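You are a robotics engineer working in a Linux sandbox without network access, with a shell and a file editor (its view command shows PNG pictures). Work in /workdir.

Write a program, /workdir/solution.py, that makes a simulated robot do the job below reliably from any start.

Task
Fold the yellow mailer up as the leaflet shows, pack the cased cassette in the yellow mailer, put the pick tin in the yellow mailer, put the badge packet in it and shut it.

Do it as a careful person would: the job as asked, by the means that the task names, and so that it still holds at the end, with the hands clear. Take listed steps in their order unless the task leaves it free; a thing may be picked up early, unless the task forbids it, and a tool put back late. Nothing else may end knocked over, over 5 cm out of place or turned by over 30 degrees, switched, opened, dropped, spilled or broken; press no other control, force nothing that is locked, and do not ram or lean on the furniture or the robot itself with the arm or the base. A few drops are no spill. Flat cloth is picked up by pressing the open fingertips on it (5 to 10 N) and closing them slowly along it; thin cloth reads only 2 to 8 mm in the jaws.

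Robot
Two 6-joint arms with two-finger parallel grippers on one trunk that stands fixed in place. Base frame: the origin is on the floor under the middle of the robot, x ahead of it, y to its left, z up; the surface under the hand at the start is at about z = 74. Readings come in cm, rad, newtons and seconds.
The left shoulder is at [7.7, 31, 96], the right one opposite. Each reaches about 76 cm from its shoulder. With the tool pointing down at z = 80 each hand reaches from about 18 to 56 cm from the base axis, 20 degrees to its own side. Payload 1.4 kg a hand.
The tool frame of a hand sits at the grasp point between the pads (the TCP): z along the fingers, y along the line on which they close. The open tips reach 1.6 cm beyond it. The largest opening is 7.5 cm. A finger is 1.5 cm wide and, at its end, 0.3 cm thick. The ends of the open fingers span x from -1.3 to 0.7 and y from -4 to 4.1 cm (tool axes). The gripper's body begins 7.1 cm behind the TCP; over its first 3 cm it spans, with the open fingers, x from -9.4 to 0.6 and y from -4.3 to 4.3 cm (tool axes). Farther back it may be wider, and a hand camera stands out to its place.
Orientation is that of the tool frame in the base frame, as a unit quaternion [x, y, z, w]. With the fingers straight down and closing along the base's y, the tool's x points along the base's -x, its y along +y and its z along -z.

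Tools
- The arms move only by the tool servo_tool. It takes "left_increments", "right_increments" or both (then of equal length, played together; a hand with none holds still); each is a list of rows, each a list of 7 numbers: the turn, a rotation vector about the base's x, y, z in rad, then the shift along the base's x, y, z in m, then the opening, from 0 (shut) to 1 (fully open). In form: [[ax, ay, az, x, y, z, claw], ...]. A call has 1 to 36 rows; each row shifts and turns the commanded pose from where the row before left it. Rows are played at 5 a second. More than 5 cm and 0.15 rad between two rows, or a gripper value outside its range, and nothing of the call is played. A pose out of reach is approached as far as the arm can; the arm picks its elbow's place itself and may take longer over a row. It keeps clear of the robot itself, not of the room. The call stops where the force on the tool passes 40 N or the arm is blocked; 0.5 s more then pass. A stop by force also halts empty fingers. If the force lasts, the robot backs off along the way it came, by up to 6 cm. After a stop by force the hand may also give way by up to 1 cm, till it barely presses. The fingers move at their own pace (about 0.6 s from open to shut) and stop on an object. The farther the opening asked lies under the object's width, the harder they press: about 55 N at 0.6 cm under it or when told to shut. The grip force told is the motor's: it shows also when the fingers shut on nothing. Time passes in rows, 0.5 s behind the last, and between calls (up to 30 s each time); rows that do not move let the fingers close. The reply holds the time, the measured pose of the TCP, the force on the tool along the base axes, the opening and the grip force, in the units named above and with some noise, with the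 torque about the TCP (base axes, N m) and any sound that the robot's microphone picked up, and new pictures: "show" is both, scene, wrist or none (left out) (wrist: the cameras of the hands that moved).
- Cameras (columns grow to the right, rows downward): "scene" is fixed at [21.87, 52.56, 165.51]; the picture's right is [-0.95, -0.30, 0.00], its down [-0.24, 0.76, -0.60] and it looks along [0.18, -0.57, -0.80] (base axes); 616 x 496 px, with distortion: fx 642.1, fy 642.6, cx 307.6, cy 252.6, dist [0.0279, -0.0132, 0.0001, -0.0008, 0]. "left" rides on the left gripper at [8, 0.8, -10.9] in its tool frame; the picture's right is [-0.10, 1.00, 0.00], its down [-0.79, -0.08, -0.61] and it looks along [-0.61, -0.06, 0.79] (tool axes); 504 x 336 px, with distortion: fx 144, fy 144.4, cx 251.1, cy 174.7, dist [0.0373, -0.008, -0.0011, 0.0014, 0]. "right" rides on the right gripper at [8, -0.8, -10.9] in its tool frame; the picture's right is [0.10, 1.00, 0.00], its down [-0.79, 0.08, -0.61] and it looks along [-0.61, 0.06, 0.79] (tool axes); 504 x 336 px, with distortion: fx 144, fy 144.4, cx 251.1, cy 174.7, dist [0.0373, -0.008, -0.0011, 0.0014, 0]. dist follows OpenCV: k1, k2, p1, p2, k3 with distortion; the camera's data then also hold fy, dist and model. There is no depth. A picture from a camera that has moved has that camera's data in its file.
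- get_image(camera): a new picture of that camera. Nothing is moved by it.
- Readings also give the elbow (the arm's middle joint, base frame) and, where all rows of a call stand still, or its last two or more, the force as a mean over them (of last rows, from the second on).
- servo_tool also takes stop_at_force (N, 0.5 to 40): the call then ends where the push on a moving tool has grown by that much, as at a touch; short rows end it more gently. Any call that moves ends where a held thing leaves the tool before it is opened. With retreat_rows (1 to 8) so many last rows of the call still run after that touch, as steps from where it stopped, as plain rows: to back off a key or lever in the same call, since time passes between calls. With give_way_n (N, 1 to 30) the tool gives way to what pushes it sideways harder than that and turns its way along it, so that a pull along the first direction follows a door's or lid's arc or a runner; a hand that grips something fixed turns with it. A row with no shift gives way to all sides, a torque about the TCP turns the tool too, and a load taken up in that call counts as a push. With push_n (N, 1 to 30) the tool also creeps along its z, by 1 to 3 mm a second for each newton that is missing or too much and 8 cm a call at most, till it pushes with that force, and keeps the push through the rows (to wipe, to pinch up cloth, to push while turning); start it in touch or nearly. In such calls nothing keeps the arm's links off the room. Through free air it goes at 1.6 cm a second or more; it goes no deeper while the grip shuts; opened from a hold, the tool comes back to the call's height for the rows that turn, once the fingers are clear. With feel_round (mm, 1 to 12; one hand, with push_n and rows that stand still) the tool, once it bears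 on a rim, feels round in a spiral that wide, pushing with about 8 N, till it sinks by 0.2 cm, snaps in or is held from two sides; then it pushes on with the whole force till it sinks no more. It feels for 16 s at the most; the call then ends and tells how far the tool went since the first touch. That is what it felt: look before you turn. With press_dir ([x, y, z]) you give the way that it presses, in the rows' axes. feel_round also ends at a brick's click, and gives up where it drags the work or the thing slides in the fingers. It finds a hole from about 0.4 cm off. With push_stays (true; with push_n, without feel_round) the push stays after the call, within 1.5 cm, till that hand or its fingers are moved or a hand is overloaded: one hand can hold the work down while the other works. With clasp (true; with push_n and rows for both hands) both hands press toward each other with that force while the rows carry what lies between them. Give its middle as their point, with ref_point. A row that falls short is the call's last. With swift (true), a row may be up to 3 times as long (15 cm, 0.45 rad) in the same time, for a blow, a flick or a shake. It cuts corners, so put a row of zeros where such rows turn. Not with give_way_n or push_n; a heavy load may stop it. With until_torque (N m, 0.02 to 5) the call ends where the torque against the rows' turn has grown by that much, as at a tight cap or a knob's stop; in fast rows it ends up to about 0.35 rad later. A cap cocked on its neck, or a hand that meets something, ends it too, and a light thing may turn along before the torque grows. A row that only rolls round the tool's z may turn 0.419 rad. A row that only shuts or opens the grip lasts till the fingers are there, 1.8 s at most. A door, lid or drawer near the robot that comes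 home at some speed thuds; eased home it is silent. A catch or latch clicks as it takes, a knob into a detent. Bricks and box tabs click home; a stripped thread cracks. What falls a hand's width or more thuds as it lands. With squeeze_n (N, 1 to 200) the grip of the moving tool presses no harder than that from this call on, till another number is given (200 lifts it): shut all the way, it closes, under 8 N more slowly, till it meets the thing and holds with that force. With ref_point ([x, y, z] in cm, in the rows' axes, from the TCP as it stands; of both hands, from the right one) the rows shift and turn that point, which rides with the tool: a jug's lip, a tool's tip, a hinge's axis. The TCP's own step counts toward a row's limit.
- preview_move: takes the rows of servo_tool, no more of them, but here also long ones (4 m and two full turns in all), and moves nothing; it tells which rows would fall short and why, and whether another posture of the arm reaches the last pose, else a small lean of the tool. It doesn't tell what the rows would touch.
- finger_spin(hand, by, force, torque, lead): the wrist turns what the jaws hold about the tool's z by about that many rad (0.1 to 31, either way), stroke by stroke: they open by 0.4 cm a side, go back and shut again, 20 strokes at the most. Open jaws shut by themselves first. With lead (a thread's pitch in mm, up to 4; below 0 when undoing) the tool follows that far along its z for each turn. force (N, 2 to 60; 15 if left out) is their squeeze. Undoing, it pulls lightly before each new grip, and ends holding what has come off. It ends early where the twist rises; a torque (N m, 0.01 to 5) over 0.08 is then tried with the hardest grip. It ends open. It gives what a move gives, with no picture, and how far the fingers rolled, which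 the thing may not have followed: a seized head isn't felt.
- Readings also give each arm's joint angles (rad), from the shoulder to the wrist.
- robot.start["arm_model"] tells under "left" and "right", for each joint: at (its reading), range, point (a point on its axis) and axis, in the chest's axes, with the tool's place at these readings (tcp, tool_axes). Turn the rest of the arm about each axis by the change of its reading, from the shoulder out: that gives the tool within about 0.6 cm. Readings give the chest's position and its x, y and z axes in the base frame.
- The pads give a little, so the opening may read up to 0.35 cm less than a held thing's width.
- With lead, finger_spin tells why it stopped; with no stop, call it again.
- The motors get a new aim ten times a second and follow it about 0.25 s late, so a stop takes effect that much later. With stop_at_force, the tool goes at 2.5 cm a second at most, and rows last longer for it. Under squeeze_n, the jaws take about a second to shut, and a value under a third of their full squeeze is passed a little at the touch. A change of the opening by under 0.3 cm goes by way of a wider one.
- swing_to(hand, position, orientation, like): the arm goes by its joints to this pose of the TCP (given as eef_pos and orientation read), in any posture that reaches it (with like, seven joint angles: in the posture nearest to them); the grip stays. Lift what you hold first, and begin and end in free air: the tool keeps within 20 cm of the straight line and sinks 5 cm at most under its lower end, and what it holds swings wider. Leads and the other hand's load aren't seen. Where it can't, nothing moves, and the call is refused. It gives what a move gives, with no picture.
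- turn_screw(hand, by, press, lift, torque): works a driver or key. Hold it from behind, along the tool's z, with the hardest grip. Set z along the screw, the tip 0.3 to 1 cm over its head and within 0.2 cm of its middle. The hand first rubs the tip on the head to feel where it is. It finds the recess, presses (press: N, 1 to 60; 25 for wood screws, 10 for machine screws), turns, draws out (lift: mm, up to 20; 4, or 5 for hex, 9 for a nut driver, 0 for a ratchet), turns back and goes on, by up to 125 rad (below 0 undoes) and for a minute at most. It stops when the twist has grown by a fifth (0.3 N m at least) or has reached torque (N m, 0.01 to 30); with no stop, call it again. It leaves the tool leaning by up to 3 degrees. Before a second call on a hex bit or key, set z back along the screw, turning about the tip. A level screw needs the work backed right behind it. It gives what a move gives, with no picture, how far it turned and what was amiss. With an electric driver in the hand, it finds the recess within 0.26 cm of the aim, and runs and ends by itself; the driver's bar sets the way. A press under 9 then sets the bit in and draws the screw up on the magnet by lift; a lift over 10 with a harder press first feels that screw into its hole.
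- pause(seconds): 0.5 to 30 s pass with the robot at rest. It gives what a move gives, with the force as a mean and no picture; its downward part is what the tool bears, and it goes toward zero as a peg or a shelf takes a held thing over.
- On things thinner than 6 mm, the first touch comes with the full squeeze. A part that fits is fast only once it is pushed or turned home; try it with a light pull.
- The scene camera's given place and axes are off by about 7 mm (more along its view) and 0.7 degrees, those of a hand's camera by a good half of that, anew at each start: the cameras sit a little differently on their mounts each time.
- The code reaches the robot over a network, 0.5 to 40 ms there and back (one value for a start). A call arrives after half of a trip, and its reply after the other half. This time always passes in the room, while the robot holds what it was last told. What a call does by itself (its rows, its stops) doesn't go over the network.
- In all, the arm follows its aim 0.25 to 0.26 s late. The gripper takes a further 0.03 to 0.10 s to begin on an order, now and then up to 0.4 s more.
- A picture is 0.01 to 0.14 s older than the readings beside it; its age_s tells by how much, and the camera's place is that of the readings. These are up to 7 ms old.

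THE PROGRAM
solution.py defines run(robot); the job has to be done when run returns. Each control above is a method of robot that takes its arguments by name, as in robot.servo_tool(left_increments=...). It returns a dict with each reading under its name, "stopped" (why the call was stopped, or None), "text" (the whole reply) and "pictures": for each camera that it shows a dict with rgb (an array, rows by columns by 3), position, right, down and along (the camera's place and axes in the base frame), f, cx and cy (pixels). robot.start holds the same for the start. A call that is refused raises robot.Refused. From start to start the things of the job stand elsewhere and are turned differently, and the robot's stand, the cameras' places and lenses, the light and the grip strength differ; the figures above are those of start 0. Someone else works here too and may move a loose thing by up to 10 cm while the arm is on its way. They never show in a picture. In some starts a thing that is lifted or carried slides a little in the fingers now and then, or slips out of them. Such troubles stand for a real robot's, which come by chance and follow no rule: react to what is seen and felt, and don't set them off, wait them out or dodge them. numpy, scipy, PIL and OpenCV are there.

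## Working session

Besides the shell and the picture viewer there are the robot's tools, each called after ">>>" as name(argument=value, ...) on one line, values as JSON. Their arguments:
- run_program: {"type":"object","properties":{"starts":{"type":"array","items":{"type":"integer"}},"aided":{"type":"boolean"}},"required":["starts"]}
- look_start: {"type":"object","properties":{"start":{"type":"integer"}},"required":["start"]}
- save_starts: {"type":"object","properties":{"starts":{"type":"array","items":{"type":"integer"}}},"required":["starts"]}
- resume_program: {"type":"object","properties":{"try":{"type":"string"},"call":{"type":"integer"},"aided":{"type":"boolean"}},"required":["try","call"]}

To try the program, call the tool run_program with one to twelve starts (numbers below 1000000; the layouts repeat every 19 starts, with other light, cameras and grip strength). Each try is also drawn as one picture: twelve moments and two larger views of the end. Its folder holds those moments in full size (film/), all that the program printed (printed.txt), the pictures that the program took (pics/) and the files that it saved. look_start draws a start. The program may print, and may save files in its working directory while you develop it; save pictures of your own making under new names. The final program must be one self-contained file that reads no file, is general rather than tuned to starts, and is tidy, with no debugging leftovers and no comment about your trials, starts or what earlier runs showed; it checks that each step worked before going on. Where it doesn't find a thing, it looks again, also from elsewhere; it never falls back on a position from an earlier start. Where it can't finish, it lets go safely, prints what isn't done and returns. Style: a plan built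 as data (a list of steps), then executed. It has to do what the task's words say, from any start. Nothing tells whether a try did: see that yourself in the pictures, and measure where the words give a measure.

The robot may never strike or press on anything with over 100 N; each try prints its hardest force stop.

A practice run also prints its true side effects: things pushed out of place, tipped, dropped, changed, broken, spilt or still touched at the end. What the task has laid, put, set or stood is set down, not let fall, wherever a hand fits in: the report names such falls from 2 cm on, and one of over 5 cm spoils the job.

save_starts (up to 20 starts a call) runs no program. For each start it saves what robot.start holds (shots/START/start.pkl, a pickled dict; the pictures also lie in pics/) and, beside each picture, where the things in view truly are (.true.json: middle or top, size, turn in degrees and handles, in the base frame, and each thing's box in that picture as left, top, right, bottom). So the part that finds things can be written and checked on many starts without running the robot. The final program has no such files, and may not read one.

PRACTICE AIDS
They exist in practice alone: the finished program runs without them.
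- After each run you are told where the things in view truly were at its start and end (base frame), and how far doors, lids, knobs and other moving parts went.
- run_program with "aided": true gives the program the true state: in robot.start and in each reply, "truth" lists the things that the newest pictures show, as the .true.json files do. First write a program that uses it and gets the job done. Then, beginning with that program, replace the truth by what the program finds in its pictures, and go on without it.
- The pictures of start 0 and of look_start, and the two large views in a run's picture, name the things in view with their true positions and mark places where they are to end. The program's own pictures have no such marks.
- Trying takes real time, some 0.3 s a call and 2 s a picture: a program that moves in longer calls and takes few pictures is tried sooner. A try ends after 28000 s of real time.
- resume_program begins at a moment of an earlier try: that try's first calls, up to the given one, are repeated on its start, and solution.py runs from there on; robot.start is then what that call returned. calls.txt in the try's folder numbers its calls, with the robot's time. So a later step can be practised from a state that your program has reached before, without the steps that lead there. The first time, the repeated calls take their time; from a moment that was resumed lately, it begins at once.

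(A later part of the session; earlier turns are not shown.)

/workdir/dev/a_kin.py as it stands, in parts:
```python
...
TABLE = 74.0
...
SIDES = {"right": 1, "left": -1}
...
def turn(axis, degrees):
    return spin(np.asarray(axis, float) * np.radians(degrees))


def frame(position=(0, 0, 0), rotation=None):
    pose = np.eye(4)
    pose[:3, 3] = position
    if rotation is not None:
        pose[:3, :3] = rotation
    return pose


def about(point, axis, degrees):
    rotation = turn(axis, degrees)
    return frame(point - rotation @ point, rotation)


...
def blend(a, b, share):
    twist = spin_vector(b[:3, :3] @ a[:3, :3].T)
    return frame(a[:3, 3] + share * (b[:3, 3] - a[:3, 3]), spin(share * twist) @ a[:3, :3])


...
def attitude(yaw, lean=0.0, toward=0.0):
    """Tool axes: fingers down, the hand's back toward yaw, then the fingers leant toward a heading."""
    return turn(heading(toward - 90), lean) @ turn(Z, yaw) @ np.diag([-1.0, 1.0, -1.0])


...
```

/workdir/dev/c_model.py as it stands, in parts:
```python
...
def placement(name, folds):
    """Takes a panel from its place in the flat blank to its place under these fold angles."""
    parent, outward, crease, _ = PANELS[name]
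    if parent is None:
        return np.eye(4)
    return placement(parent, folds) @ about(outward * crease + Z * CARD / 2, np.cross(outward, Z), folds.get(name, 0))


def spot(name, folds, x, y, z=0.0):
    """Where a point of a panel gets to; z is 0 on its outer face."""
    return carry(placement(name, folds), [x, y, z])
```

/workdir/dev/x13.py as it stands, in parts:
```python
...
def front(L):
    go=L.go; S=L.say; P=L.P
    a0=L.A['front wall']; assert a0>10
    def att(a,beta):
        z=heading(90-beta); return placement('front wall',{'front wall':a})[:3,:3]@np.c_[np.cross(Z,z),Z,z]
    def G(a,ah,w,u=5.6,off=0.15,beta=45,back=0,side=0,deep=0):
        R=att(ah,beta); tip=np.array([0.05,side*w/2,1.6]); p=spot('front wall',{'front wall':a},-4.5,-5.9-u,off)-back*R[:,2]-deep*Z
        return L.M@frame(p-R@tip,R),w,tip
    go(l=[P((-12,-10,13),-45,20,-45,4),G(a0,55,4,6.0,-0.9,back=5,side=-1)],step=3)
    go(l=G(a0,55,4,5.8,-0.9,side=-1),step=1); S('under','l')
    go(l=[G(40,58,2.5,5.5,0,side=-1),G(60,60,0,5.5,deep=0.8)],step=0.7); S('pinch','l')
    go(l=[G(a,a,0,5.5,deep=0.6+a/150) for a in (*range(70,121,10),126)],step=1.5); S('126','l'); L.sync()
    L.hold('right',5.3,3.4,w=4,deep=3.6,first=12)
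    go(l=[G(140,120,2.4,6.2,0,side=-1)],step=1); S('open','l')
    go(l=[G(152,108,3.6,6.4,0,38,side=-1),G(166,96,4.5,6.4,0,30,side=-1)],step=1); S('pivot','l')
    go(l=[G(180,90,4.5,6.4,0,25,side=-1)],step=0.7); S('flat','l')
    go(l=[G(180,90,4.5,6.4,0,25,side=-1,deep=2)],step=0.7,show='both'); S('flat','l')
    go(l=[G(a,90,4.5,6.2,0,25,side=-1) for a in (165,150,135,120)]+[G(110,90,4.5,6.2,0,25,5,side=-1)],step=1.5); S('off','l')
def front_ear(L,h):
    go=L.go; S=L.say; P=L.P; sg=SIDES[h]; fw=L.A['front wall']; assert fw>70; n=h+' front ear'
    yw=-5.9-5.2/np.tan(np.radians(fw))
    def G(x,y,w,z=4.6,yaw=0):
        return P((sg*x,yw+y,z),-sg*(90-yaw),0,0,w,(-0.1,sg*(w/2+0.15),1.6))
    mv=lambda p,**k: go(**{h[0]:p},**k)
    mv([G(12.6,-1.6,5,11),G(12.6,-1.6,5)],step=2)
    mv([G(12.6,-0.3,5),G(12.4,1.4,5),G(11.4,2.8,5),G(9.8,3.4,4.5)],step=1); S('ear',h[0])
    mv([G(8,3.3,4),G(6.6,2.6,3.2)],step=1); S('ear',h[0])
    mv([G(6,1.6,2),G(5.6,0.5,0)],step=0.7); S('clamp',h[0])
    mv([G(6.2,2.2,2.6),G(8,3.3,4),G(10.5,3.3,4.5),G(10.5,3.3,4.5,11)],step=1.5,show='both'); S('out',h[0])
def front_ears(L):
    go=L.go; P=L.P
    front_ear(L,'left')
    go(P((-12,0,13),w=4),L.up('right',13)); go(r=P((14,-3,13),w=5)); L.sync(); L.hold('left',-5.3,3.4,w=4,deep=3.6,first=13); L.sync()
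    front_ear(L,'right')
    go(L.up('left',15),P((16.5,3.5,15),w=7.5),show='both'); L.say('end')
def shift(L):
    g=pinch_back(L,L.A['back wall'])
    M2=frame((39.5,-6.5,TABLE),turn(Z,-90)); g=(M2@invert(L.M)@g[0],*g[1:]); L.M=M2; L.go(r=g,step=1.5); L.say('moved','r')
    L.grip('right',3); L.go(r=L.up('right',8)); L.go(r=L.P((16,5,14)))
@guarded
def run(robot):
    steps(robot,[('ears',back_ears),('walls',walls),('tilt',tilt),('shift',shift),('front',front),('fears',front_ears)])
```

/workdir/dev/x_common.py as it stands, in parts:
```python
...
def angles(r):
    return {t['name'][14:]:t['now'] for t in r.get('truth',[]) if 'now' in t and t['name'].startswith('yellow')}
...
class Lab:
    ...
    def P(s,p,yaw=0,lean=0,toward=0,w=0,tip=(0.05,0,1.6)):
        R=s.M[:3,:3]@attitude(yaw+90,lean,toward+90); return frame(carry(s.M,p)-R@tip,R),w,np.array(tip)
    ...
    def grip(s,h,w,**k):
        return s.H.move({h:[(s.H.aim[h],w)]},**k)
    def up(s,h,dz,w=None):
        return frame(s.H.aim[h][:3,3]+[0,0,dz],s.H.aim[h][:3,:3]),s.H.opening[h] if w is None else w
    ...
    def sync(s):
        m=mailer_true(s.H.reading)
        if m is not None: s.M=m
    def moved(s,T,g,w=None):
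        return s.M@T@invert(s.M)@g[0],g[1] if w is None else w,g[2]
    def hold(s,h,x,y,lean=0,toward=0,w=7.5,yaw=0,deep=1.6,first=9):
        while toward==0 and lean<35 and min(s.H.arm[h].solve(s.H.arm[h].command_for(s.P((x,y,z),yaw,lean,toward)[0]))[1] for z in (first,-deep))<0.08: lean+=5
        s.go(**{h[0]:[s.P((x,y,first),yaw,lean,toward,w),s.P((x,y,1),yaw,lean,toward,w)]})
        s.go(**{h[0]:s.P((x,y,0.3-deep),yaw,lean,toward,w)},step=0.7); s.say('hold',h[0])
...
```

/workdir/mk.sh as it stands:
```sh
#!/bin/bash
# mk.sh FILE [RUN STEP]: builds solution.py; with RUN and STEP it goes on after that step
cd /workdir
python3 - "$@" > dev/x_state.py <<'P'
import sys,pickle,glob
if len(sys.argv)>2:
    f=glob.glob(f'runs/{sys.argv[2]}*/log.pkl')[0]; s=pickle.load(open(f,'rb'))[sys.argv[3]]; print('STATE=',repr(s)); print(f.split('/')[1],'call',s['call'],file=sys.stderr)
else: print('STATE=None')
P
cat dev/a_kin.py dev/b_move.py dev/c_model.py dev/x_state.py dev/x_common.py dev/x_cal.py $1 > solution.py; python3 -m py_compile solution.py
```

View /workdir/v/a.png

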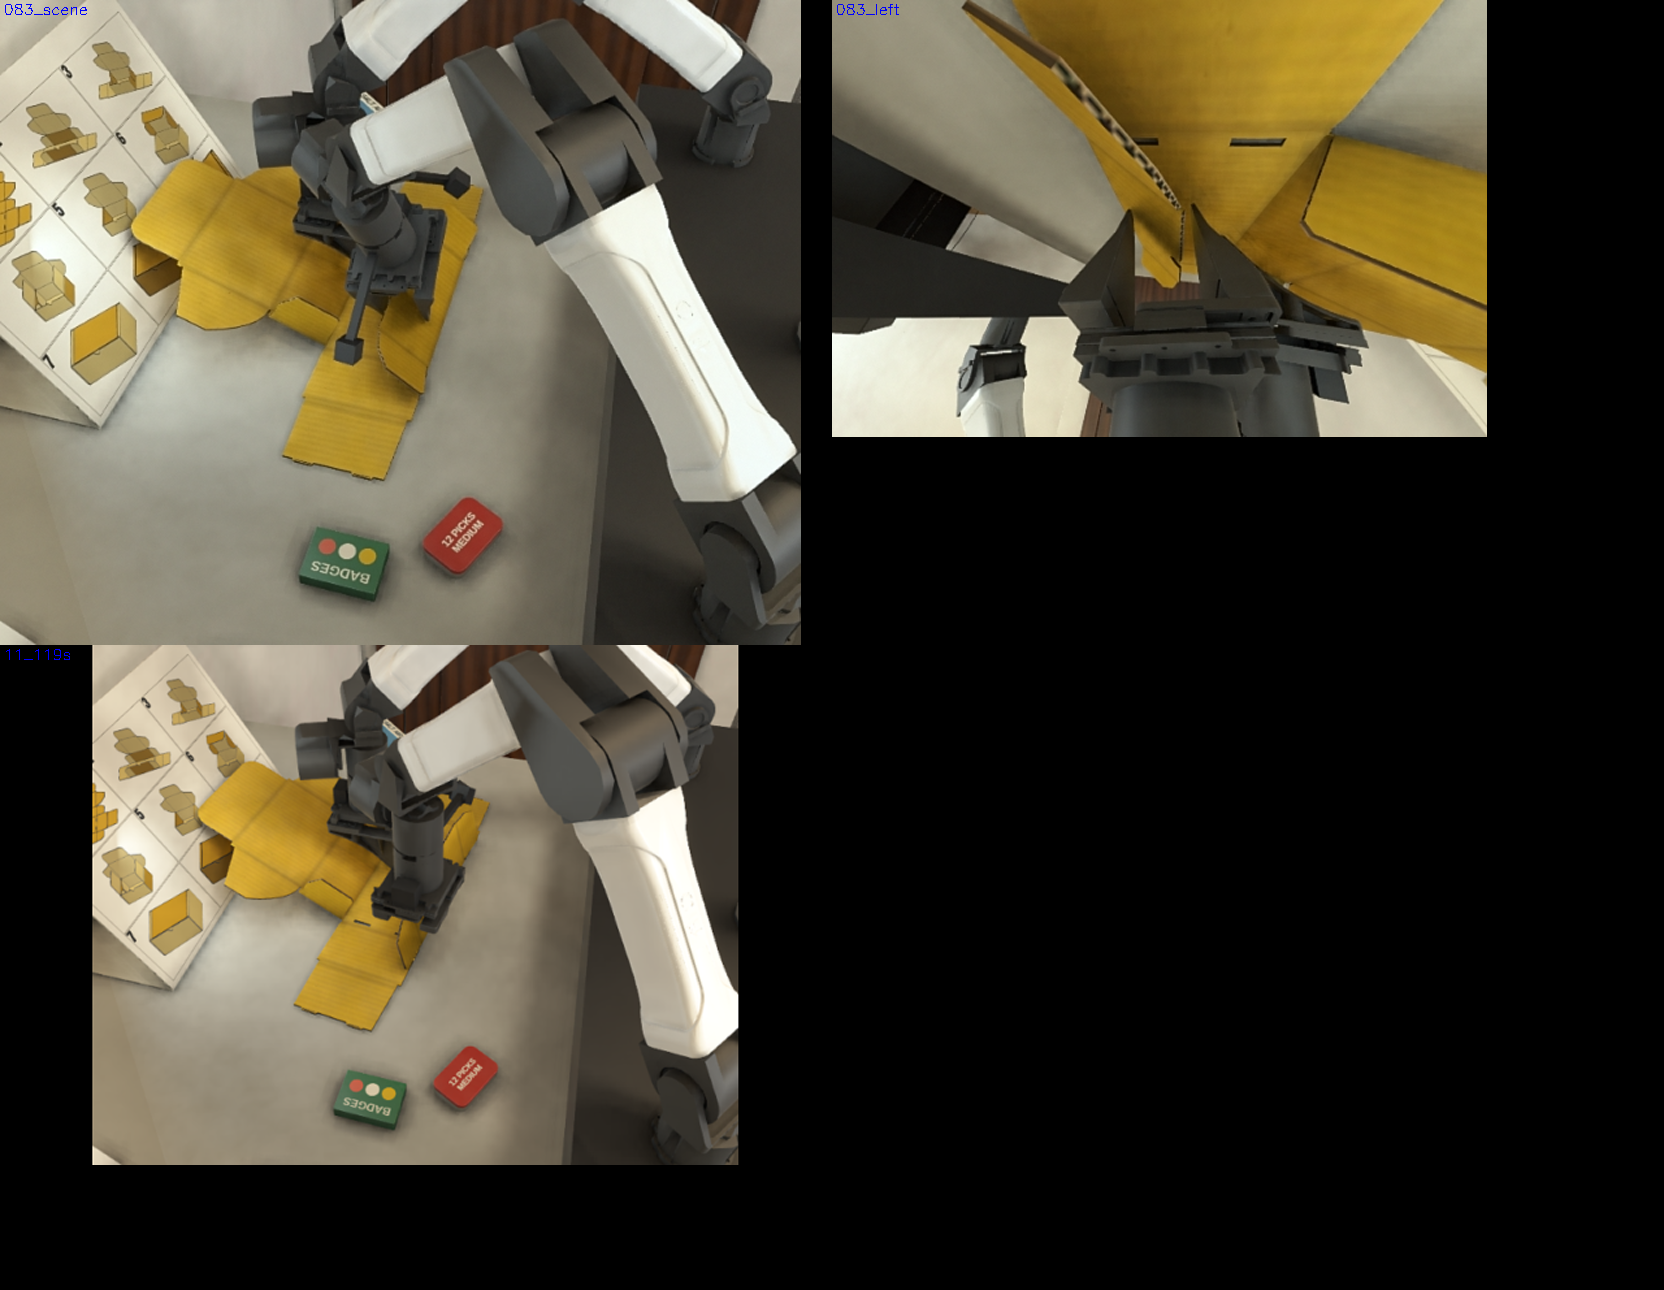

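```bash
cd /workdir; python3 - <<'E'
s=open('/workdir/dev/x13.py').read()
s=s.replace("""    go(l=[G(180,90,4.5,6.4,0,25,side=-1)],step=0.7); S('flat','l')
    go(l=[G(180,90,4.5,6.4,0,25,side=-1,deep=2)],step=0.7,show='both'); S('flat','l')
    go(l=[G(a,90,4.5,6.2,0,25,side=-1) for a in (165,150,135,120)]+[G(110,90,4.5,6.2,0,25,5,side=-1)],step=1.5); S('off','l')
""","""    go(l=[G(180,90,4.5,6.6,0,25,side=-1)],step=0.7); S('flat','l')
    go(l=[G(a,90,4.5,6.2,0,25,side=-1) for a in (165,150,135,120,105,90)]+[G(80,90,4.5,6.2,-0.7,25,side=-1),G(80,90,4.5,6.2,-0.7,25,5,side=-1)],step=1.5); S('off','l')
    go(l=P((-14,-6,13),w=4),r=L.up('right',13))
""")
a=s.index("def front_ear(L"); b=s.index("def shift(")
s=s[:a]+'''def front_ear(L,h):
    go=L.go; S=L.say; P=L.P; sg=SIDES[h]; fw=L.A['front wall']; assert fw>60; n=h+' front ear'; o='left' if sg>0 else 'right'
    L.hold(o,-sg*16.5,0,deep=2.2,first=12); L.sync()
    R=np.c_[-sg*X,sg*Z,Y]; tip=np.array([0,0,1.6])
    def G(a,w,back=0,ah=None):
        F={'front wall':fw,n:a}; p=spot(n,F,sg*12.9,-10.7,0.15); Q=placement(n,{**F,n:ah or a})[:3,:3]@R
        return L.M@frame(p-Q@tip-back*Q[:,2],Q),w,tip
    mv=lambda p,**k: go(**{h[0]:p},**k)
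    mv([G(0,4,7,28)]); mv([G(0,4,0,28)],step=1.5); mv([G(28,0)],step=0.7); S('pinch',h[0])
    mv([G(a,0) for a in (*range(40,161,12),166)],step=1); S('ear',h[0])
    mv([G(a,0) for a in range(150,89,-12)],step=1.5); mv([G(90,3)]); 
    go(**{h[0]:G(90,3,8),o[0]:L.up(o,12)},step=2); S('out',h[0])
def hold_back(L):
    go=L.go; S=L.say; P=L.P
    go(l=P((-22,0,14),w=0))
    b=L.A['back wall']; n='right back ear'; tip=np.array([0,0,0.9])
    def G(a,w,back=0):
        F={'back wall':a,n:L.A[n]}; Q=attitude(90,a-b-8,90); p=spot(n,F,12.3,11.2,0.15)
        return L.M@frame(p-Q@tip-back*Q[:,2],Q),w,tip
    go(r=G(b,3,6)); go(r=G(b,3),step=1.5); L.grip('right',0); S('pinch','r')
    M0=L.M; M1=frame((39,-5,TABLE),turn(Z,-90)); path=[]
    for k in range(1,8): L.M=blend(M0,M1,k/7); path.append(G(b+(93-b)*k/7,0))
    go(r=path,step=1.5,show='both'); S('up','r')
def chain(sg,o,t,i,s,off=0):
    h='right' if sg>0 else 'left'
    return spot(h+' inner wall',{h+' outer wall':o,h+' wall top':t,h+' inner wall':i},sg*(17.32+s),0,off)
def curl(L,h):
    go=L.go; S=L.say; P=L.P; sg=SIDES[h]; o='left' if sg>0 else 'right'; y=1.0 if sg<0 else 0
    g=(L.H.aim[o],0,L.tip[o]); roll=lambda a:L.moved(about(np.array([-sg*9.32,0,0]),Y,-sg*a),g,0)
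    def U(x,z,lean,w): return P((sg*x,y,z),0,lean,sg*90,w,(0.05,sg*w/2,1.6))
    mv=lambda p,**k: go(**{h[0]:p},**k)
    go(**{o[0]:roll(9),h[0]:U(28,8,50,0)},step=2); S('roll',o[0])
    mv([U(26.5,1.5,55,0),U(21.5,1.5,55,0)],step=1.5); S('under',h[0])
    C=lambda a,b,s:np.abs(chain(sg,a,b,b,s)[::2])
    go(**{o[0]:roll(0),h[0]:U(*C(25,4,4.5),55,0)},step=1); S('lifted',h[0])
    mv([U(*C(a,a/5,4.5),55,0) for a in (40,55,70,85)],step=1.5); S('85',h[0])
    mv([U(*C(90,b,4.5),l,w) for b,l,w in ((25,45,1),(35,30,3),(45,15,4.5),(55,0,5.2))],step=1.2); S('over',h[0])
    mv([U(*C(90,b,4.8),0,w) for b,w in ((65,4.6),(75,3.4))],step=1); S('down',h[0])
    mv([U(*C(90,b,5),0,w) for b,w in ((83,2.2),(90,0))],step=1,rest=3,show='both'); S('shut',h[0])
    L.grip(h,3); S('open',h[0])
'''+s[b:]
s=s.replace("('fears',front_ears)","('lfe',front_ear,'left'),('rfe',front_ear,'right'),('back',hold_back),('lcurl',curl,'left')")
open('/workdir/dev/x13.py','w').write(s)
E
./mk.sh dev/x13.py 027 shift
```

```text
027_start6 call 54
```

>>> resume_program(try="027_start6", call=54, aided=true)

```text
start 6: the program ran to its end; ended at 152 s after 30 calls; force stops 0; side effects: none; picture: runs/033_start6/film.png
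truly, at the start (base frame, cm): yellow mailer middle [32.6, -3.9, 74.1], turned -103.0 degrees; cased cassette middle [50.3, -36.3, 77.4], turned -44.0 degrees; yellow mailer inside top [33.0, -3.9, 74.3], turned -103.0 degrees; pick tin middle [27.3, 22.3, 74.8], turned -118.0 degrees; badge packet middle [37.1, 27.4, 74.8], turned -1.0 degrees; yellow mailer right outer wall middle [29.5, -16.5, 74.1], turned to -0.0 degrees (shut 90.0, open 0.0); yellow mailer right wall top middle [28.6, -20.4, 74.1], turned to 0.0 degrees (shut 90.0, open 0.0); yellow mailer right back ear middle [39.0, -17.4, 74.1], turned to 0.0 degrees (shut 90.0, open 0.0); yellow mailer right front ear middle [20.7, -13.0, 74.1], turned to -0.0 degrees (shut 90.0, open 0.0); yellow mailer left front ear middle [26.1, 9.7, 74.1], turned to -0.0 degrees (shut 90.0, open 0.0); yellow mailer left wall top middle [36.5, 12.7, 74.1], turned to 0.0 degrees (shut 90.0, open 0.0); yellow mailer right inner wall middle [27.7, -24.2, 74.1], turned to 0.0 degrees (shut 90.0, open 0.0); yellow mailer left outer wall middle [35.6, 8.8, 74.1], turned to -0.0 degrees (shut 90.0, open 0.0); yellow mailer back wall middle [41.9, -6.1, 74.1], turned to -0.0 degrees (shut 90.0, open 0.0); yellow mailer left inner wall middle [37.4, 16.5, 74.1], turned to 0.0 degrees (shut 90.0, open 0.0); yellow mailer front wall middle [23.3, -1.6, 74.1], turned to -0.0 degrees (shut 90.0, open 0.0)
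truly, at the end (base frame, cm): yellow mailer middle [40.7, -6.8, 74.5], turned -92.0 degrees; cased cassette middle [50.3, -36.3, 77.4], turned -44.0 degrees; yellow mailer inside top [41.1, -6.8, 74.6], turned -92.0 degrees; pick tin middle [27.3, 22.3, 74.8], turned -118.0 degrees; badge packet middle [37.1, 27.4, 74.8], turned -1.0 degrees; yellow mailer right front ear middle [36.4, -15.9, 78.7], turned to 84.2 degrees (shut 90.0, open 0.0); yellow mailer front wall middle [34.2, -6.5, 78.4], turned to 77.1 degrees (shut 90.0, open 0.0); yellow mailer left inner wall middle [41.6, 14.1, 74.5], turned to 0.1 degrees (shut 90.0, open 0.0); yellow mailer right outer wall middle [40.1, -19.8, 74.5], turned to 0.1 degrees (shut 90.0, open 0.0); yellow mailer left wall top middle [41.4, 10.2, 74.5], turned to -0.2 degrees (shut 90.0, open 0.0); yellow mailer right wall top middle [40.0, -23.7, 74.5], turned to -0.3 degrees (shut 90.0, open 0.0); yellow mailer left front ear middle [37.2, 2.6, 78.7], turned to 85.0 degrees (shut 90.0, open 0.0); yellow mailer right back ear middle [48.4, -16.6, 77.9], turned to 78.8 degrees (shut 90.0, open 0.0); yellow mailer left outer wall middle [41.2, 6.2, 74.5], turned to 0.0 degrees (shut 90.0, open 0.0); yellow mailer left back ear middle [49.1, 2.0, 78.0], turned to 86.6 degrees (shut 90.0, open 0.0); yellow mailer right inner wall middle [39.8, -27.7, 74.5], turned to 0.2 degrees (shut 90.0, open 0.0)
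truly, parts that move: yellow mailer right outer wall turns from 90 (shut) to 0 (open) degrees: -0 at the start, -0.3 to 0.8 on the way, 0.1 at the end; yellow mailer right wall top turns from 90 (shut) to 0 (open) degrees: 0 at the start, -0.3 to 0 on the way, -0.3 at the end; yellow mailer right back ear turns from 90 (shut) to 0 (open) degrees: 0 at the start, 0 to 89.8 on the way, 78.8 at the end; yellow mailer right front ear turns from 90 (shut) to 0 (open) degrees: -0 at the start, -14.5 to 163.1 on the way, 84.2 at the end; yellow mailer left front ear turns from 90 (shut) to 0 (open) degrees: -0 at the start, -14.5 to 164.5 on the way, 85 at the end; yellow mailer left wall top turns from 90 (shut) to 0 (open) degrees: 0 at the start, -0.2 to 0.1 on the way, -0.2 at the end; yellow mailer right inner wall turns from 90 (shut) to 0 (open) degrees: 0 at the start, 0 to 0.3 on the way, 0.2 at the end; yellow mailer left outer wall turns from 90 (shut) to 0 (open) degrees: -0 at the start, -0.1 to 0.8 on the way, 0 at the end
# front
under[56] l(-4.6,-11.8,1.2 F-3,-2,3 w4.0) M0.0,0.2,-1,t0
pinch[57] l(-4.2,-8.2,4.6 F-1,-3,-2 w0.3) fw56 M0.4,0.3,0,t2
126[58] l(-4.1,-2.3,4.3 F-1,-5,4 w0.3) fw125 M0.6,0.8,-1,t0
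hold[60] r(5.1,3.4,0.2 F2,-4,15 w4.0) rbe78 bw28
open[61] l(-4.6,-2.8,4.5 F-2,-8,2 w2.4) M-0.1,0.1,-1,t0
pivot[62] l(-4.4,-2.1,3.6 F3,6,6 w4.6) fw137 lfe-4 rfe-4 M-0.1,0.1,-1,t0
flat[63] l(-4.3,-1.9,3.1 F1,3,11 w4.6) fw142 lfe-14 rfe-14 M-0.1,0.1,-1,t0
off[64] l(-6.6,-8.0,10.2 F0,-0,-2 w4.5) lfe-2 fw78 rfe-2 M-0.2,0.3,-2,t0
# lfe
hold[67] r(16.3,0.1,0.4 F1,-4,15 w7.5)
pinch[70] l(-12.1,-5.4,5.5 F1,-0,0 w0.2) lfe29
ear[71] l(-5.2,-6.1,5.0 F7,4,-1 w0.2) lfe164
out[74] l(-9.1,-4.8,13.1 F-0,-0,-2 w3.0) lfe85 M0.0,0.0,0,t3
# rfe
hold[76] l(-16.4,0.1,0.2 F-1,-1,9 w7.5)
pinch[79] r(12.1,-5.1,5.5 F1,-5,1 w0.2) rfe26 M-0.0,0.2,1,t1
ear[80] r(5.5,-5.7,5.1 F-1,1,0 w0.2) rfe163 M-0.0,0.2,1,t0
out[83] r(8.9,-4.8,13.2 F1,1,-2 w3.0) rfe84 M-0.0,0.2,1,t3
# back
FAIL Trouble('the right hand cannot reach [ 50. -17.  86.] (array([0.25, 1.31, 0.24, 1.69, 1.55, 0.35]), np.float64(-0.25970572809473147))') [('run', 493), ('steps', 389), ('hold_back', 466)]
```

```bash
cd /workdir; python3 - <<'E'
s=open('/workdir/dev/x13.py').read()
s=s.replace("""    go(l=[G(a,a,0,5.5,deep=0.6+a/150) for a in (*range(70,121,10),126)],step=1.5); S('126','l'); L.sync()
    L.hold('right',5.3,3.4,w=4,deep=3.6,first=12)
""","""    M0=L.M; M1=frame((35,M0[1,3],TABLE),turn(Z,-90)); path=[]
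    for a in (*range(70,121,10),126): L.M=blend(M0,M1,min(1,(a-60)/50)); path.append(G(a,a,0,5.5,deep=0.2+a/150))
    go(l=path,step=1.5); S('126','l'); L.sync()
    L.hold('right',4.6,3.0,w=3,deep=3.6,first=12)
""")
a=s.index("    b=L.A['back wall']; n='right back ear'; tip"); b=s.index("def chain(")
s=s[:a]+'''    n='right back ear'; tip=np.array([0,0,0.9])
    for last in (0,1):
        b=L.A['back wall']
        def G(a,w,back=0):
            F={'back wall':a,n:L.A[n]}; Q=attitude(90,a-b,90); p=spot(n,F,12.3,11.2,0.15)
            return L.M@frame(p-Q@tip-back*Q[:,2],Q),w,tip
        go(r=G(b,3,5)); go(r=G(b,3),step=1.5); L.grip('right',0); S('pinch','r')
        M0=L.M; M1=frame((36,-5,TABLE),turn(Z,-90)); path=[]; top=min(94,b+60)
        for k in range(1,8): L.M=blend(M0,M1,k/7); path.append(G(b+(top-b)*k/7,0))
        go(r=path,step=1.5,show='both'); S('up','r')
        if last: break
        go(r=[G(a,0) for a in np.linspace(top,42,5)[1:]],step=1.5); L.grip('right',3); go(r=G(42,3,5)); L.sync(); S('rel','r')
'''+s[b:]
open('/workdir/dev/x13.py','w').write(s)
E
./mk.sh dev/x13.py 027 shift
```

```text
027_start6 call 54
```

>>> resume_program(try="027_start6", call=54, aided=true)

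```text
start 6: the program ran to its end; ended at 105 s after 9 calls; force stops 0; side effects: mailer is still touched; mailer front is still touched; picture: runs/034_start6/film.png
truly, at the start (base frame, cm): yellow mailer middle [32.6, -3.9, 74.1], turned -103.0 degrees; cased cassette middle [50.3, -36.3, 77.4], turned -44.0 degrees; yellow mailer inside top [33.0, -3.9, 74.3], turned -103.0 degrees; pick tin middle [27.3, 22.3, 74.8], turned -118.0 degrees; badge packet middle [37.1, 27.4, 74.8], turned -1.0 degrees; yellow mailer right outer wall middle [29.5, -16.5, 74.1], turned to -0.0 degrees (shut 90.0, open 0.0); yellow mailer right wall top middle [28.6, -20.4, 74.1], turned to 0.0 degrees (shut 90.0, open 0.0); yellow mailer right back ear middle [39.0, -17.4, 74.1], turned to 0.0 degrees (shut 90.0, open 0.0); yellow mailer right front ear middle [20.7, -13.0, 74.1], turned to -0.0 degrees (shut 90.0, open 0.0); yellow mailer left front ear middle [26.1, 9.7, 74.1], turned to -0.0 degrees (shut 90.0, open 0.0); yellow mailer left wall top middle [36.5, 12.7, 74.1], turned to 0.0 degrees (shut 90.0, open 0.0); yellow mailer right inner wall middle [27.7, -24.2, 74.1], turned to 0.0 degrees (shut 90.0, open 0.0); yellow mailer left outer wall middle [35.6, 8.8, 74.1], turned to -0.0 degrees (shut 90.0, open 0.0); yellow mailer back wall middle [41.9, -6.1, 74.1], turned to -0.0 degrees (shut 90.0, open 0.0); yellow mailer left inner wall middle [37.4, 16.5, 74.1], turned to 0.0 degrees (shut 90.0, open 0.0); yellow mailer front wall middle [23.3, -1.6, 74.1], turned to -0.0 degrees (shut 90.0, open 0.0)
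truly, at the end (base frame, cm): yellow mailer middle [36.5, -7.0, 74.1], turned -92.0 degrees; cased cassette middle [50.3, -36.3, 77.4], turned -44.0 degrees; yellow mailer inside top [36.9, -7.0, 74.3], turned -92.0 degrees; pick tin middle [27.3, 22.3, 74.8], turned -118.0 degrees; badge packet middle [37.1, 27.4, 74.8], turned -1.0 degrees; yellow mailer front wall middle [33.4, -6.9, 76.4], turned to 141.2 degrees (shut 90.0, open 0.0); yellow mailer right back ear middle [44.2, -16.2, 78.0], turned to 89.6 degrees (shut 90.0, open 0.0); yellow mailer back wall middle [45.7, -7.2, 75.7], turned to 24.8 degrees (shut 90.0, open 0.0); yellow mailer left front ear middle [33.3, 4.7, 76.8], turned to -12.4 degrees (shut 90.0, open 0.0); yellow mailer left back ear middle [44.7, 1.9, 78.0], turned to 87.2 degrees (shut 90.0, open 0.0); yellow mailer left outer wall middle [36.8, 6.0, 74.2], turned to 0.1 degrees (shut 90.0, open 0.0); yellow mailer right outer wall middle [36.1, -20.0, 74.1], turned to 0.0 degrees (shut 90.0, open 0.0); yellow mailer right front ear middle [32.6, -18.4, 76.8], turned to -12.4 degrees (shut 90.0, open 0.0); yellow mailer left wall top middle [36.9, 10.0, 74.2], turned to 0.1 degrees (shut 90.0, open 0.0); yellow mailer right wall top middle [36.0, -23.9, 74.2], turned to -0.0 degrees (shut 90.0, open 0.0); yellow mailer lid middle [54.3, -7.4, 79.4], turned to -1.9 degrees (shut 90.0, open 0.0)
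truly, parts that move: yellow mailer right outer wall turns from 90 (shut) to 0 (open) degrees: -0 at the start, -0.1 to -0 on the way, 0 at the end; yellow mailer right wall top turns from 90 (shut) to 0 (open) degrees: 0 at the start, 0 to 0 on the way, -0 at the end; yellow mailer right back ear turns from 90 (shut) to 0 (open) degrees: 0 at the start, 0 to 89.8 on the way, 89.6 at the end; yellow mailer right front ear turns from 90 (shut) to 0 (open) degrees: -0 at the start, -12.4 to 0.1 on the way, -12.4 at the end; yellow mailer left front ear turns from 90 (shut) to 0 (open) degrees: -0 at the start, -12.4 to 1.1 on the way, -12.4 at the end; yellow mailer left wall top turns from 90 (shut) to 0 (open) degrees: 0 at the start, 0 to 0.1 on the way, 0.1 at the end; yellow mailer right inner wall turns from 90 (shut) to 0 (open) degrees: 0 at the start, 0 to 0 on the way, -0 at the end; yellow mailer left outer wall turns from 90 (shut) to 0 (open) degrees: -0 at the start, -0 to 0.9 on the way, 0.1 at the end
# front
under[56] l(-4.6,-11.8,1.2 F-3,-2,3 w4.0) M0.0,0.2,-1,t0
pinch[57] l(-4.2,-8.2,4.6 F-1,-3,-2 w0.3) fw56 M0.4,0.3,0,t2
126[58] l(-4.0,-1.9,4.3 F-1,-6,5 w0.3) fw123 M0.7,1.4,-1,t1
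hold[60] r(4.4,3.0,0.2 F1,-4,18 w3.0)
open[61] l(-4.6,-2.9,4.4 F-3,-10,1 w2.4)
pivot[62] l(-4.5,-2.1,3.6 F-1,0,5 w4.5) fw138 bw25 lfe-5 rfe-5 M-0.1,0.1,-1,t0
FAIL Trouble('left hand out of reach, approached as far as the arm can: row 2 (row 2: the arm would meet the other arm; short by 0.6 cm and 0.07 rad)') [('run', 499), ('steps', 389), ('front', 446)]
```

```bash
cd /workdir; sed -i "s/G(166,96,4.5,6.4,0,30,/G(166,96,4.5,6.4,0,38,/; s/G(180,90,4.5,6.6,0,25,/G(180,94,4.5,6.6,0,38,/; s/G(a,90,4.5,6.2,0,25,/G(a,90,4.5,6.2,0,38,/; s/-0.7,25,/-0.7,38,/g; s/-4.5,-5.9-u/-5.2,-5.9-u/" dev/x13.py; ./mk.sh dev/x13.py 027 shift
```

```text
027_start6 call 54
```

>>> resume_program(try="027_start6", call=54, aided=true)

```text
start 6: the program ran to its end; ended at 185 s after 49 calls; force stops 1, the hardest at 40 N; side effects: mailer right back ear is still touched; mailer left inner is still touched; picture: runs/035_start6/film.png
truly, at the start (base frame, cm): yellow mailer middle [32.6, -3.9, 74.1], turned -103.0 degrees; cased cassette middle [50.3, -36.3, 77.4], turned -44.0 degrees; yellow mailer inside top [33.0, -3.9, 74.3], turned -103.0 degrees; pick tin middle [27.3, 22.3, 74.8], turned -118.0 degrees; badge packet middle [37.1, 27.4, 74.8], turned -1.0 degrees; yellow mailer right outer wall middle [29.5, -16.5, 74.1], turned to -0.0 degrees (shut 90.0, open 0.0); yellow mailer right wall top middle [28.6, -20.4, 74.1], turned to 0.0 degrees (shut 90.0, open 0.0); yellow mailer right back ear middle [39.0, -17.4, 74.1], turned to 0.0 degrees (shut 90.0, open 0.0); yellow mailer right front ear middle [20.7, -13.0, 74.1], turned to -0.0 degrees (shut 90.0, open 0.0); yellow mailer left front ear middle [26.1, 9.7, 74.1], turned to -0.0 degrees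 (shut 90.0, open 0.0); yellow mailer left wall top middle [36.5, 12.7, 74.1], turned to 0.0 degrees (shut 90.0, open 0.0); yellow mailer right inner wall middle [27.7, -24.2, 74.1], turned to 0.0 degrees (shut 90.0, open 0.0); yellow mailer left outer wall middle [35.6, 8.8, 74.1], turned to -0.0 degrees (shut 90.0, open 0.0); yellow mailer back wall middle [41.9, -6.1, 74.1], turned to -0.0 degrees (shut 90.0, open 0.0); yellow mailer left inner wall middle [37.4, 16.5, 74.1], turned to 0.0 degrees (shut 90.0, open 0.0); yellow mailer front wall middle [23.3, -1.6, 74.1], turned to -0.0 degrees (shut 90.0, open 0.0)
truly, at the end (base frame, cm): yellow mailer middle [37.1, -5.0, 74.2], turned -92.0 degrees; cased cassette middle [50.3, -36.3, 77.4], turned -44.0 degrees; pick tin middle [27.3, 22.3, 74.8], turned -118.0 degrees; badge packet middle [37.1, 27.4, 74.8], turned -1.0 degrees; yellow mailer left wall top middle [37.3, 3.6, 81.7], turned to 42.5 degrees (shut 90.0, open 0.0); yellow mailer right back ear middle [41.3, -14.1, 78.3], turned to 90.2 degrees (shut 90.0, open 0.0); yellow mailer left inner wall middle [37.2, -0.2, 82.5], turned to 34.3 degrees (shut 90.0, open 0.0); yellow mailer left outer wall middle [37.3, 4.1, 77.8], turned to 93.5 degrees (shut 90.0, open 0.0); yellow mailer right front ear middle [32.6, -14.1, 78.2], turned to 84.1 degrees (shut 90.0, open 0.0); yellow mailer left back ear middle [41.8, 3.3, 78.3], turned to 102.6 degrees (shut 90.0, open 0.0); yellow mailer right outer wall middle [36.7, -18.0, 74.2], turned to 0.2 degrees (shut 90.0, open 0.0); yellow mailer left front ear middle [33.1, 3.4, 78.2], turned to 104.5 degrees (shut 90.0, open 0.0); yellow mailer left lid wing middle [47.6, 5.6, 86.5], turned to -1.4 degrees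 (shut 90.0, open 0.0); yellow mailer right wall top middle [36.6, -22.0, 74.2], turned to -0.1 degrees (shut 90.0, open 0.0); yellow mailer right lid wing middle [46.9, -16.2, 86.5], turned to 0.1 degrees (shut 90.0, open 0.0); yellow mailer back wall middle [44.1, -5.2, 77.6], turned to 71.8 degrees (shut 90.0, open 0.0)
truly, parts that move: yellow mailer right outer wall turns from 90 (shut) to 0 (open) degrees: -0 at the start, -0.2 to 7.7 on the way, 0.2 at the end; yellow mailer right wall top turns from 90 (shut) to 0 (open) degrees: 0 at the start, -0.3 to 0 on the way, -0.1 at the end; yellow mailer right back ear turns from 90 (shut) to 0 (open) degrees: 0 at the start, 0 to 94.8 on the way, 90.2 at the end; yellow mailer right front ear turns from 90 (shut) to 0 (open) degrees: -0 at the start, -16.5 to 163.1 on the way, 84.1 at the end; yellow mailer left front ear turns from 90 (shut) to 0 (open) degrees: -0 at the start, -16.5 to 164.8 on the way, 104.5 at the end; yellow mailer left wall top turns from 90 (shut) to 0 (open) degrees: 0 at the start, -0.3 to 61.5 on the way, 42.5 at the end; yellow mailer right inner wall turns from 90 (shut) to 0 (open) degrees: 0 at the start, -0.3 to 0.2 on the way, 0.1 at the end; yellow mailer left outer wall turns from 90 (shut) to 0 (open) degrees: -0 at the start, -0.4 to 93.7 on the way, 93.5 at the end
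# front
under[56] l(-5.4,-11.9,1.2 F-2,-1,2 w4.0) M0.0,0.2,-1,t0
pinch[57] l(-4.8,-8.3,4.7 F-2,-2,-2 w0.3) fw56 M0.5,0.3,0,t2
126[58] l(-4.7,-1.9,4.5 F-1,-4,4 w0.3) lfe-1 fw123 M0.7,1.4,-1,t1
hold[60] r(4.4,2.9,0.2 F2,-4,18 w3.0) M-0.1,-0.1,-1,t0
open[61] l(-5.3,-3.0,4.5 F-0,-5,1 w2.4) fw124 M-0.1,-0.1,-1,t0
pivot[62] l(-5.1,-2.2,3.7 F-1,3,7 w4.5) lfe-6 fw138 bw20 rfe-6 M-0.1,-0.1,-1,t0
flat[63] l(-4.9,-2.1,3.2 F-3,-2,12 w4.5) lfe-16 fw143 rfe-16 M-0.1,-0.1,-1,t0
off[64] l(-8.1,-7.8,9.8 F3,3,-2 w4.4) lfe-5 fw79 rfe-5 M-0.1,-0.1,-1,t0
# lfe
hold[67] r(16.3,0.0,0.3 F0,-3,20 w7.5)
pinch[70] l(-12.2,-5.4,5.4 F-5,-5,2 w0.2) lfe29
ear[71] l(-5.2,-6.1,5.0 F2,-0,1 w0.2) lfe165 bw22
out[74] l(-9.0,-4.7,13.0 F-2,-3,-3 w3.0) lfe85 M-0.0,0.1,1,t12
# rfe
hold[76] l(-16.4,0.0,0.1 F-1,-2,10 w7.5) M0.0,-0.2,0,t0
pinch[79] r(12.1,-5.1,5.4 F1,-4,2 w0.2) rfe28
ear[80] r(5.4,-5.8,5.0 F-5,4,-0 w0.2) rfe163
out[83] r(9.0,-4.5,13.1 F-3,5,-2 w3.0) rfe84 M-0.1,0.3,0,t13
# back
pinch[87] r(8.7,9.5,5.5 F1,-2,1 w0.2) M-0.3,-0.1,0,t13
up[88] r(9.0,3.6,6.3 F-1,4,-1 w0.2) rbe95 bw72 M0.5,0.1,3,t1
rel[91] r(9.3,5.6,10.6 F0,0,-2 w3.0) rbe90 bw30 M0.0,0.0,0,t20
pinch[94] r(8.6,8.8,5.9 F0,-1,1 w0.2) M-0.4,-0.0,0,t19
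up[95] r(8.3,3.0,5.9 F1,1,3 w0.2) rbe88 bw71 M-1.0,1.0,-2,t0
# lcurl
roll[96] r(10.2,2.3,5.9 F-1,-1,2 w0.2) row8 M0.1,0.1,-1,t8
under[97] l(-21.4,0.7,1.1 F-3,5,-3 w0.0) M0.1,0.1,-1,t8
lifted[98] l(-20.5,0.9,5.3 F-3,3,-1 w0.0) liw8 lwt9 row2 low17 M-0.0,0.3,-1,t1
85[99] l(-7.9,0.8,11.9 F-2,7,-1 w0.0) liw6 lwt7 low90 lbe91 lfe91 M0.1,0.3,-1,t1
over[100] l(-3.6,1.0,7.6 F-4,-7,3 w5.2) liw26 lwt62 rbe89 lbe103 lfe100 llw-2 M0.7,0.1,0,t0
LAG left 3.8
down[101] l(-4.8,1.1,7.3 F4,5,15 w3.5) lwt58 liw33 low94 lbe108 lfe108 M0.7,0.1,0,t0
shut[102] l(-7.1,1.0,8.1 F1,1,3 w0.8) lwt40 liw32 lbe100 lfe102 M1.0,0.1,0,t0 STOP stopped in row 3 (left hand): the force on the tool passed i
open[103] l(-7.4,0.9,8.0 F0,1,2 w3.0) lwt42 liw34 lbe103 lfe104 M1.0,0.1,0,t0
```

```bash
cd /workdir; python3 - <<'E'
s=open('/workdir/dev/x13.py').read()
s=s.replace("""step=0.7); S('flat','l')
""","""step=0.7); S('flat','l')
    for k in range(2):
        r=L.robot.pause(seconds=20); print(angles(r))
""")
s=s.replace(",('lfe',front_ear,'left'),('rfe',front_ear,'right'),('back',hold_back),('lcurl',curl,'left')","")
open('/workdir/dev/x14.py','w').write(s)
E
./mk.sh dev/x14.py 027 shift
```

```text
027_start6 call 54
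```

>>> resume_program(try="027_start6", call=54, aided=true)

```text
start 6: the program ran to its end; ended at 153 s after 13 calls; force stops 0; side effects: none; picture: runs/036_start6/film.png
truly, at the start (base frame, cm): yellow mailer middle [32.6, -3.9, 74.1], turned -103.0 degrees; cased cassette middle [50.3, -36.3, 77.4], turned -44.0 degrees; yellow mailer inside top [33.0, -3.9, 74.3], turned -103.0 degrees; pick tin middle [27.3, 22.3, 74.8], turned -118.0 degrees; badge packet middle [37.1, 27.4, 74.8], turned -1.0 degrees; yellow mailer right outer wall middle [29.5, -16.5, 74.1], turned to -0.0 degrees (shut 90.0, open 0.0); yellow mailer right wall top middle [28.6, -20.4, 74.1], turned to 0.0 degrees (shut 90.0, open 0.0); yellow mailer right back ear middle [39.0, -17.4, 74.1], turned to 0.0 degrees (shut 90.0, open 0.0); yellow mailer right front ear middle [20.7, -13.0, 74.1], turned to -0.0 degrees (shut 90.0, open 0.0); yellow mailer left front ear middle [26.1, 9.7, 74.1], turned to -0.0 degrees (shut 90.0, open 0.0); yellow mailer left wall top middle [36.5, 12.7, 74.1], turned to 0.0 degrees (shut 90.0, open 0.0); yellow mailer right inner wall middle [27.7, -24.2, 74.1], turned to 0.0 degrees (shut 90.0, open 0.0); yellow mailer left outer wall middle [35.6, 8.8, 74.1], turned to -0.0 degrees (shut 90.0, open 0.0); yellow mailer back wall middle [41.9, -6.1, 74.1], turned to -0.0 degrees (shut 90.0, open 0.0); yellow mailer left inner wall middle [37.4, 16.5, 74.1], turned to 0.0 degrees (shut 90.0, open 0.0); yellow mailer front wall middle [23.3, -1.6, 74.1], turned to -0.0 degrees (shut 90.0, open 0.0)
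truly, at the end (base frame, cm): yellow mailer middle [36.7, -6.8, 75.1], turned -92.0 degrees; cased cassette middle [50.3, -36.3, 77.4], turned -44.0 degrees; yellow mailer inside top [37.1, -6.8, 75.2], turned -92.0 degrees; pick tin middle [27.3, 22.3, 74.8], turned -118.0 degrees; badge packet middle [37.1, 27.4, 74.8], turned -1.0 degrees; yellow mailer left front ear middle [31.0, 4.9, 79.6], turned to -11.8 degrees (shut 90.0, open 0.0); yellow mailer right back ear middle [45.1, -16.1, 77.5], turned to 89.2 degrees (shut 90.0, open 0.0); yellow mailer front wall middle [31.2, -6.7, 79.7], turned to 86.9 degrees (shut 90.0, open 0.0); yellow mailer right front ear middle [30.3, -18.2, 79.6], turned to -11.8 degrees (shut 90.0, open 0.0); yellow mailer back wall middle [46.1, -7.1, 74.9], turned to 21.4 degrees (shut 90.0, open 0.0); yellow mailer right outer wall middle [36.3, -19.8, 75.1], turned to 0.0 degrees (shut 90.0, open 0.0); yellow mailer left outer wall middle [37.0, 6.2, 75.1], turned to 0.1 degrees (shut 90.0, open 0.0); yellow mailer left wall top middle [37.2, 10.2, 75.1], turned to 0.1 degrees (shut 90.0, open 0.0); yellow mailer right wall top middle [36.2, -23.8, 75.1], turned to -0.0 degrees (shut 90.0, open 0.0); yellow mailer left back ear middle [45.6, 2.0, 77.5], turned to 87.7 degrees (shut 90.0, open 0.0); yellow mailer left inner wall middle [37.3, 14.1, 75.1], turned to 0.0 degrees (shut 90.0, open 0.0)
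truly, parts that move: yellow mailer right outer wall turns from 90 (shut) to 0 (open) degrees: -0 at the start, -0.1 to 0.1 on the way, 0 at the end; yellow mailer right wall top turns from 90 (shut) to 0 (open) degrees: 0 at the start, 0 to 0 on the way, -0 at the end; yellow mailer right back ear turns from 90 (shut) to 0 (open) degrees: 0 at the start, 0 to 89.8 on the way, 89.2 at the end; yellow mailer right front ear turns from 90 (shut) to 0 (open) degrees: -0 at the start, -25.4 to 0.1 on the way, -11.8 at the end; yellow mailer left front ear turns from 90 (shut) to 0 (open) degrees: -0 at the start, -25.4 to 1.1 on the way, -11.8 at the end; yellow mailer left wall top turns from 90 (shut) to 0 (open) degrees: 0 at the start, 0 to 0.1 on the way, 0.1 at the end; yellow mailer right inner wall turns from 90 (shut) to 0 (open) degrees: 0 at the start, 0 to 0 on the way, -0 at the end; yellow mailer left outer wall turns from 90 (shut) to 0 (open) degrees: -0 at the start, -0 to 1.3 on the way, 0.1 at the end
# front
under[56] l(-5.3,-11.9,1.2 F-2,-1,2 w4.0) M-0.1,0.1,-1,t0
pinch[57] l(-4.9,-8.2,4.8 F-1,-2,1 w0.3) fw54 M0.3,0.3,-1,t3
126[58] l(-4.8,-1.9,4.4 F-1,-5,4 w0.3) lfe-1 fw122 M0.5,1.5,-1,t1
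hold[60] r(4.4,3.0,0.2 F2,-4,17 w3.0)
open[61] l(-5.2,-3.0,4.4 F1,2,-1 w2.4) fw124 M-0.1,-0.0,-1,t0
pivot[62] l(-5.1,-2.2,3.6 F-4,-5,8 w4.5) lfe-5 fw138 bw20 lbe88 rfe-5 M-0.1,-0.0,-1,t0
flat[63] l(-5.0,-2.0,3.1 F-6,-9,13 w4.5) lfe-17 fw143 rfe-17 M-0.1,-0.0,-1,t0
{'right back ear': 89.2, 'left front ear': -23.1, 'front wall': 144.9, 'back wall': 20.4, 'left outer wall': 0.1, 'left back ear': 87.8, 'right outer wall': 0.0, 'right front ear': -23.1, 'left wall top': 0.1, 'right wall top': -0.0, 'left inner wall': 0.0}
{'right back ear': 89.2, 'left front ear': -25.4, 'front wall': 145.7, 'back wall': 20.4, 'left outer wall': 0.1, 'left back ear': 87.7, 'right outer wall': 0.0, 'right front ear': -25.4, 'left wall top': 0.1, 'right wall top': -0.0, 'left inner wall': 0.0}
off[64] l(-8.2,-7.8,9.8 F0,0,-2 w4.5) lfe-12 fw87 rfe-12 M-0.1,0.1,-1,t0
```

```bash
cd /workdir; python3 - <<'E'
s=open('/workdir/dev/x14.py').read()
a=s.index("    for a in (*range(70,121,10),126): L.M"); b=s.index("def front_ear(L")
s=s[:a]+'''    for a in (*range(70,131,10),137): L.M=blend(M0,M1,min(1,(a-60)/50)); path.append(G(a,a,0,5.5,deep=0.2+a/100))
    go(l=path,step=1.5); S('137','l')
    for k in range(3):
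        r=L.robot.pause(seconds=20); print(angles(r)['front wall'])
    go(l=[G(a,a,0,5.5) for a in (125,115,105,95,85)],step=1.5); L.grip('left',3); go(l=G(85,85,3,5.5,back=6)); S('off','l')
'''+s[b:]
s=s.replace("frame((35,M0[1,3],TABLE),turn(Z,-90))","frame((35,M0[1,3],TABLE),turn(Z,-88))")
open('/workdir/dev/x14.py','w').write(s)
E
./mk.sh dev/x14.py 027 shift
```

```text
027_start6 call 54
```

>>> resume_program(try="027_start6", call=54, aided=true)

```text
start 6: the program ran to its end; ended at 163 s after 10 calls; force stops 0; side effects: mailer front is still touched; picture: runs/037_start6/film.png
truly, at the start (base frame, cm): yellow mailer middle [32.6, -3.9, 74.1], turned -103.0 degrees; cased cassette middle [50.3, -36.3, 77.4], turned -44.0 degrees; yellow mailer inside top [33.0, -3.9, 74.3], turned -103.0 degrees; pick tin middle [27.3, 22.3, 74.8], turned -118.0 degrees; badge packet middle [37.1, 27.4, 74.8], turned -1.0 degrees; yellow mailer right outer wall middle [29.5, -16.5, 74.1], turned to -0.0 degrees (shut 90.0, open 0.0); yellow mailer right wall top middle [28.6, -20.4, 74.1], turned to 0.0 degrees (shut 90.0, open 0.0); yellow mailer right back ear middle [39.0, -17.4, 74.1], turned to 0.0 degrees (shut 90.0, open 0.0); yellow mailer right front ear middle [20.7, -13.0, 74.1], turned to -0.0 degrees (shut 90.0, open 0.0); yellow mailer left front ear middle [26.1, 9.7, 74.1], turned to -0.0 degrees (shut 90.0, open 0.0); yellow mailer left wall top middle [36.5, 12.7, 74.1], turned to 0.0 degrees (shut 90.0, open 0.0); yellow mailer right inner wall middle [27.7, -24.2, 74.1], turned to 0.0 degrees (shut 90.0, open 0.0); yellow mailer left outer wall middle [35.6, 8.8, 74.1], turned to -0.0 degrees (shut 90.0, open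 0.0); yellow mailer back wall middle [41.9, -6.1, 74.1], turned to -0.0 degrees (shut 90.0, open 0.0); yellow mailer left inner wall middle [37.4, 16.5, 74.1], turned to 0.0 degrees (shut 90.0, open 0.0); yellow mailer front wall middle [23.3, -1.6, 74.1], turned to -0.0 degrees (shut 90.0, open 0.0)
truly, at the end (base frame, cm): yellow mailer middle [32.7, -4.3, 76.8], turned -94.0 degrees; cased cassette middle [50.3, -36.3, 77.4], turned -44.0 degrees; yellow mailer inside top [33.1, -4.3, 76.7], turned -94.0 degrees; pick tin middle [27.3, 22.3, 74.8], turned -118.0 degrees; badge packet middle [37.1, 27.4, 74.8], turned -1.0 degrees; yellow mailer left front ear middle [28.6, 7.7, 82.8], turned to -1.3 degrees (shut 90.0, open 0.0); yellow mailer front wall middle [28.0, -4.0, 82.9], turned to 74.2 degrees (shut 90.0, open 0.0); yellow mailer left outer wall middle [33.5, 8.7, 76.8], turned to -0.0 degrees (shut 90.0, open 0.0); yellow mailer left wall top middle [33.7, 12.7, 76.8], turned to 0.1 degrees (shut 90.0, open 0.0); yellow mailer right back ear middle [40.9, -13.8, 76.9], turned to 89.5 degrees (shut 90.0, open 0.0); yellow mailer left back ear middle [42.0, 4.3, 76.9], turned to 86.5 degrees (shut 90.0, open 0.0); yellow mailer left inner wall middle [34.0, 16.6, 76.8], turned to 0.0 degrees (shut 90.0, open 0.0); yellow mailer right lid wing middle [50.3, -16.3, 74.3], turned to 0.1 degrees (shut 90.0, open 0.0); yellow mailer right wall top middle [31.6, -21.2, 76.8], turned to 0.0 degrees (shut 90.0, open 0.0); yellow mailer right inner wall middle [31.4, -25.1, 76.8], turned to -0.0 degrees (shut 90.0, open 0.0); yellow mailer right outer wall middle [31.9, -17.2, 76.8], turned to 0.3 degrees (shut 90.0, open 0.0)
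truly, parts that move: yellow mailer right outer wall turns from 90 (shut) to 0 (open) degrees: -0 at the start, -0.5 to 1.2 on the way, 0.3 at the end; yellow mailer right wall top turns from 90 (shut) to 0 (open) degrees: 0 at the start, 0 to 0 on the way, 0 at the end; yellow mailer right back ear turns from 90 (shut) to 0 (open) degrees: 0 at the start, 0 to 89.8 on the way, 89.5 at the end; yellow mailer right front ear turns from 90 (shut) to 0 (open) degrees: -0 at the start, -0 to 0.1 on the way, 0.1 at the end; yellow mailer left front ear turns from 90 (shut) to 0 (open) degrees: -0 at the start, -2 to 1.1 on the way, -1.3 at the end; yellow mailer left wall top turns from 90 (shut) to 0 (open) degrees: 0 at the start, 0 to 0.1 on the way, 0.1 at the end; yellow mailer right inner wall turns from 90 (shut) to 0 (open) degrees: 0 at the start, 0 to 0 on the way, -0 at the end; yellow mailer left outer wall turns from 90 (shut) to 0 (open) degrees: -0 at the start, -0 to 0.8 on the way, -0 at the end
# front
under[56] l(-5.4,-11.9,1.1 F-2,-0,2 w4.0) M0.0,0.1,-1,t0
pinch[57] l(-4.9,-8.2,4.8 F-3,-5,4 w0.3) fw54 M0.4,0.4,-1,t3
137[58] l(-4.5,-1.5,3.7 F-1,-7,5 w0.3) lfe-1 fw135 M0.8,0.9,-1,t1
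135.5
135.7
135.8
off[61] l(-9.3,-6.8,9.8 F3,4,-2 w3.0) fw74 M-2.2,-2.2,-6,t26
```

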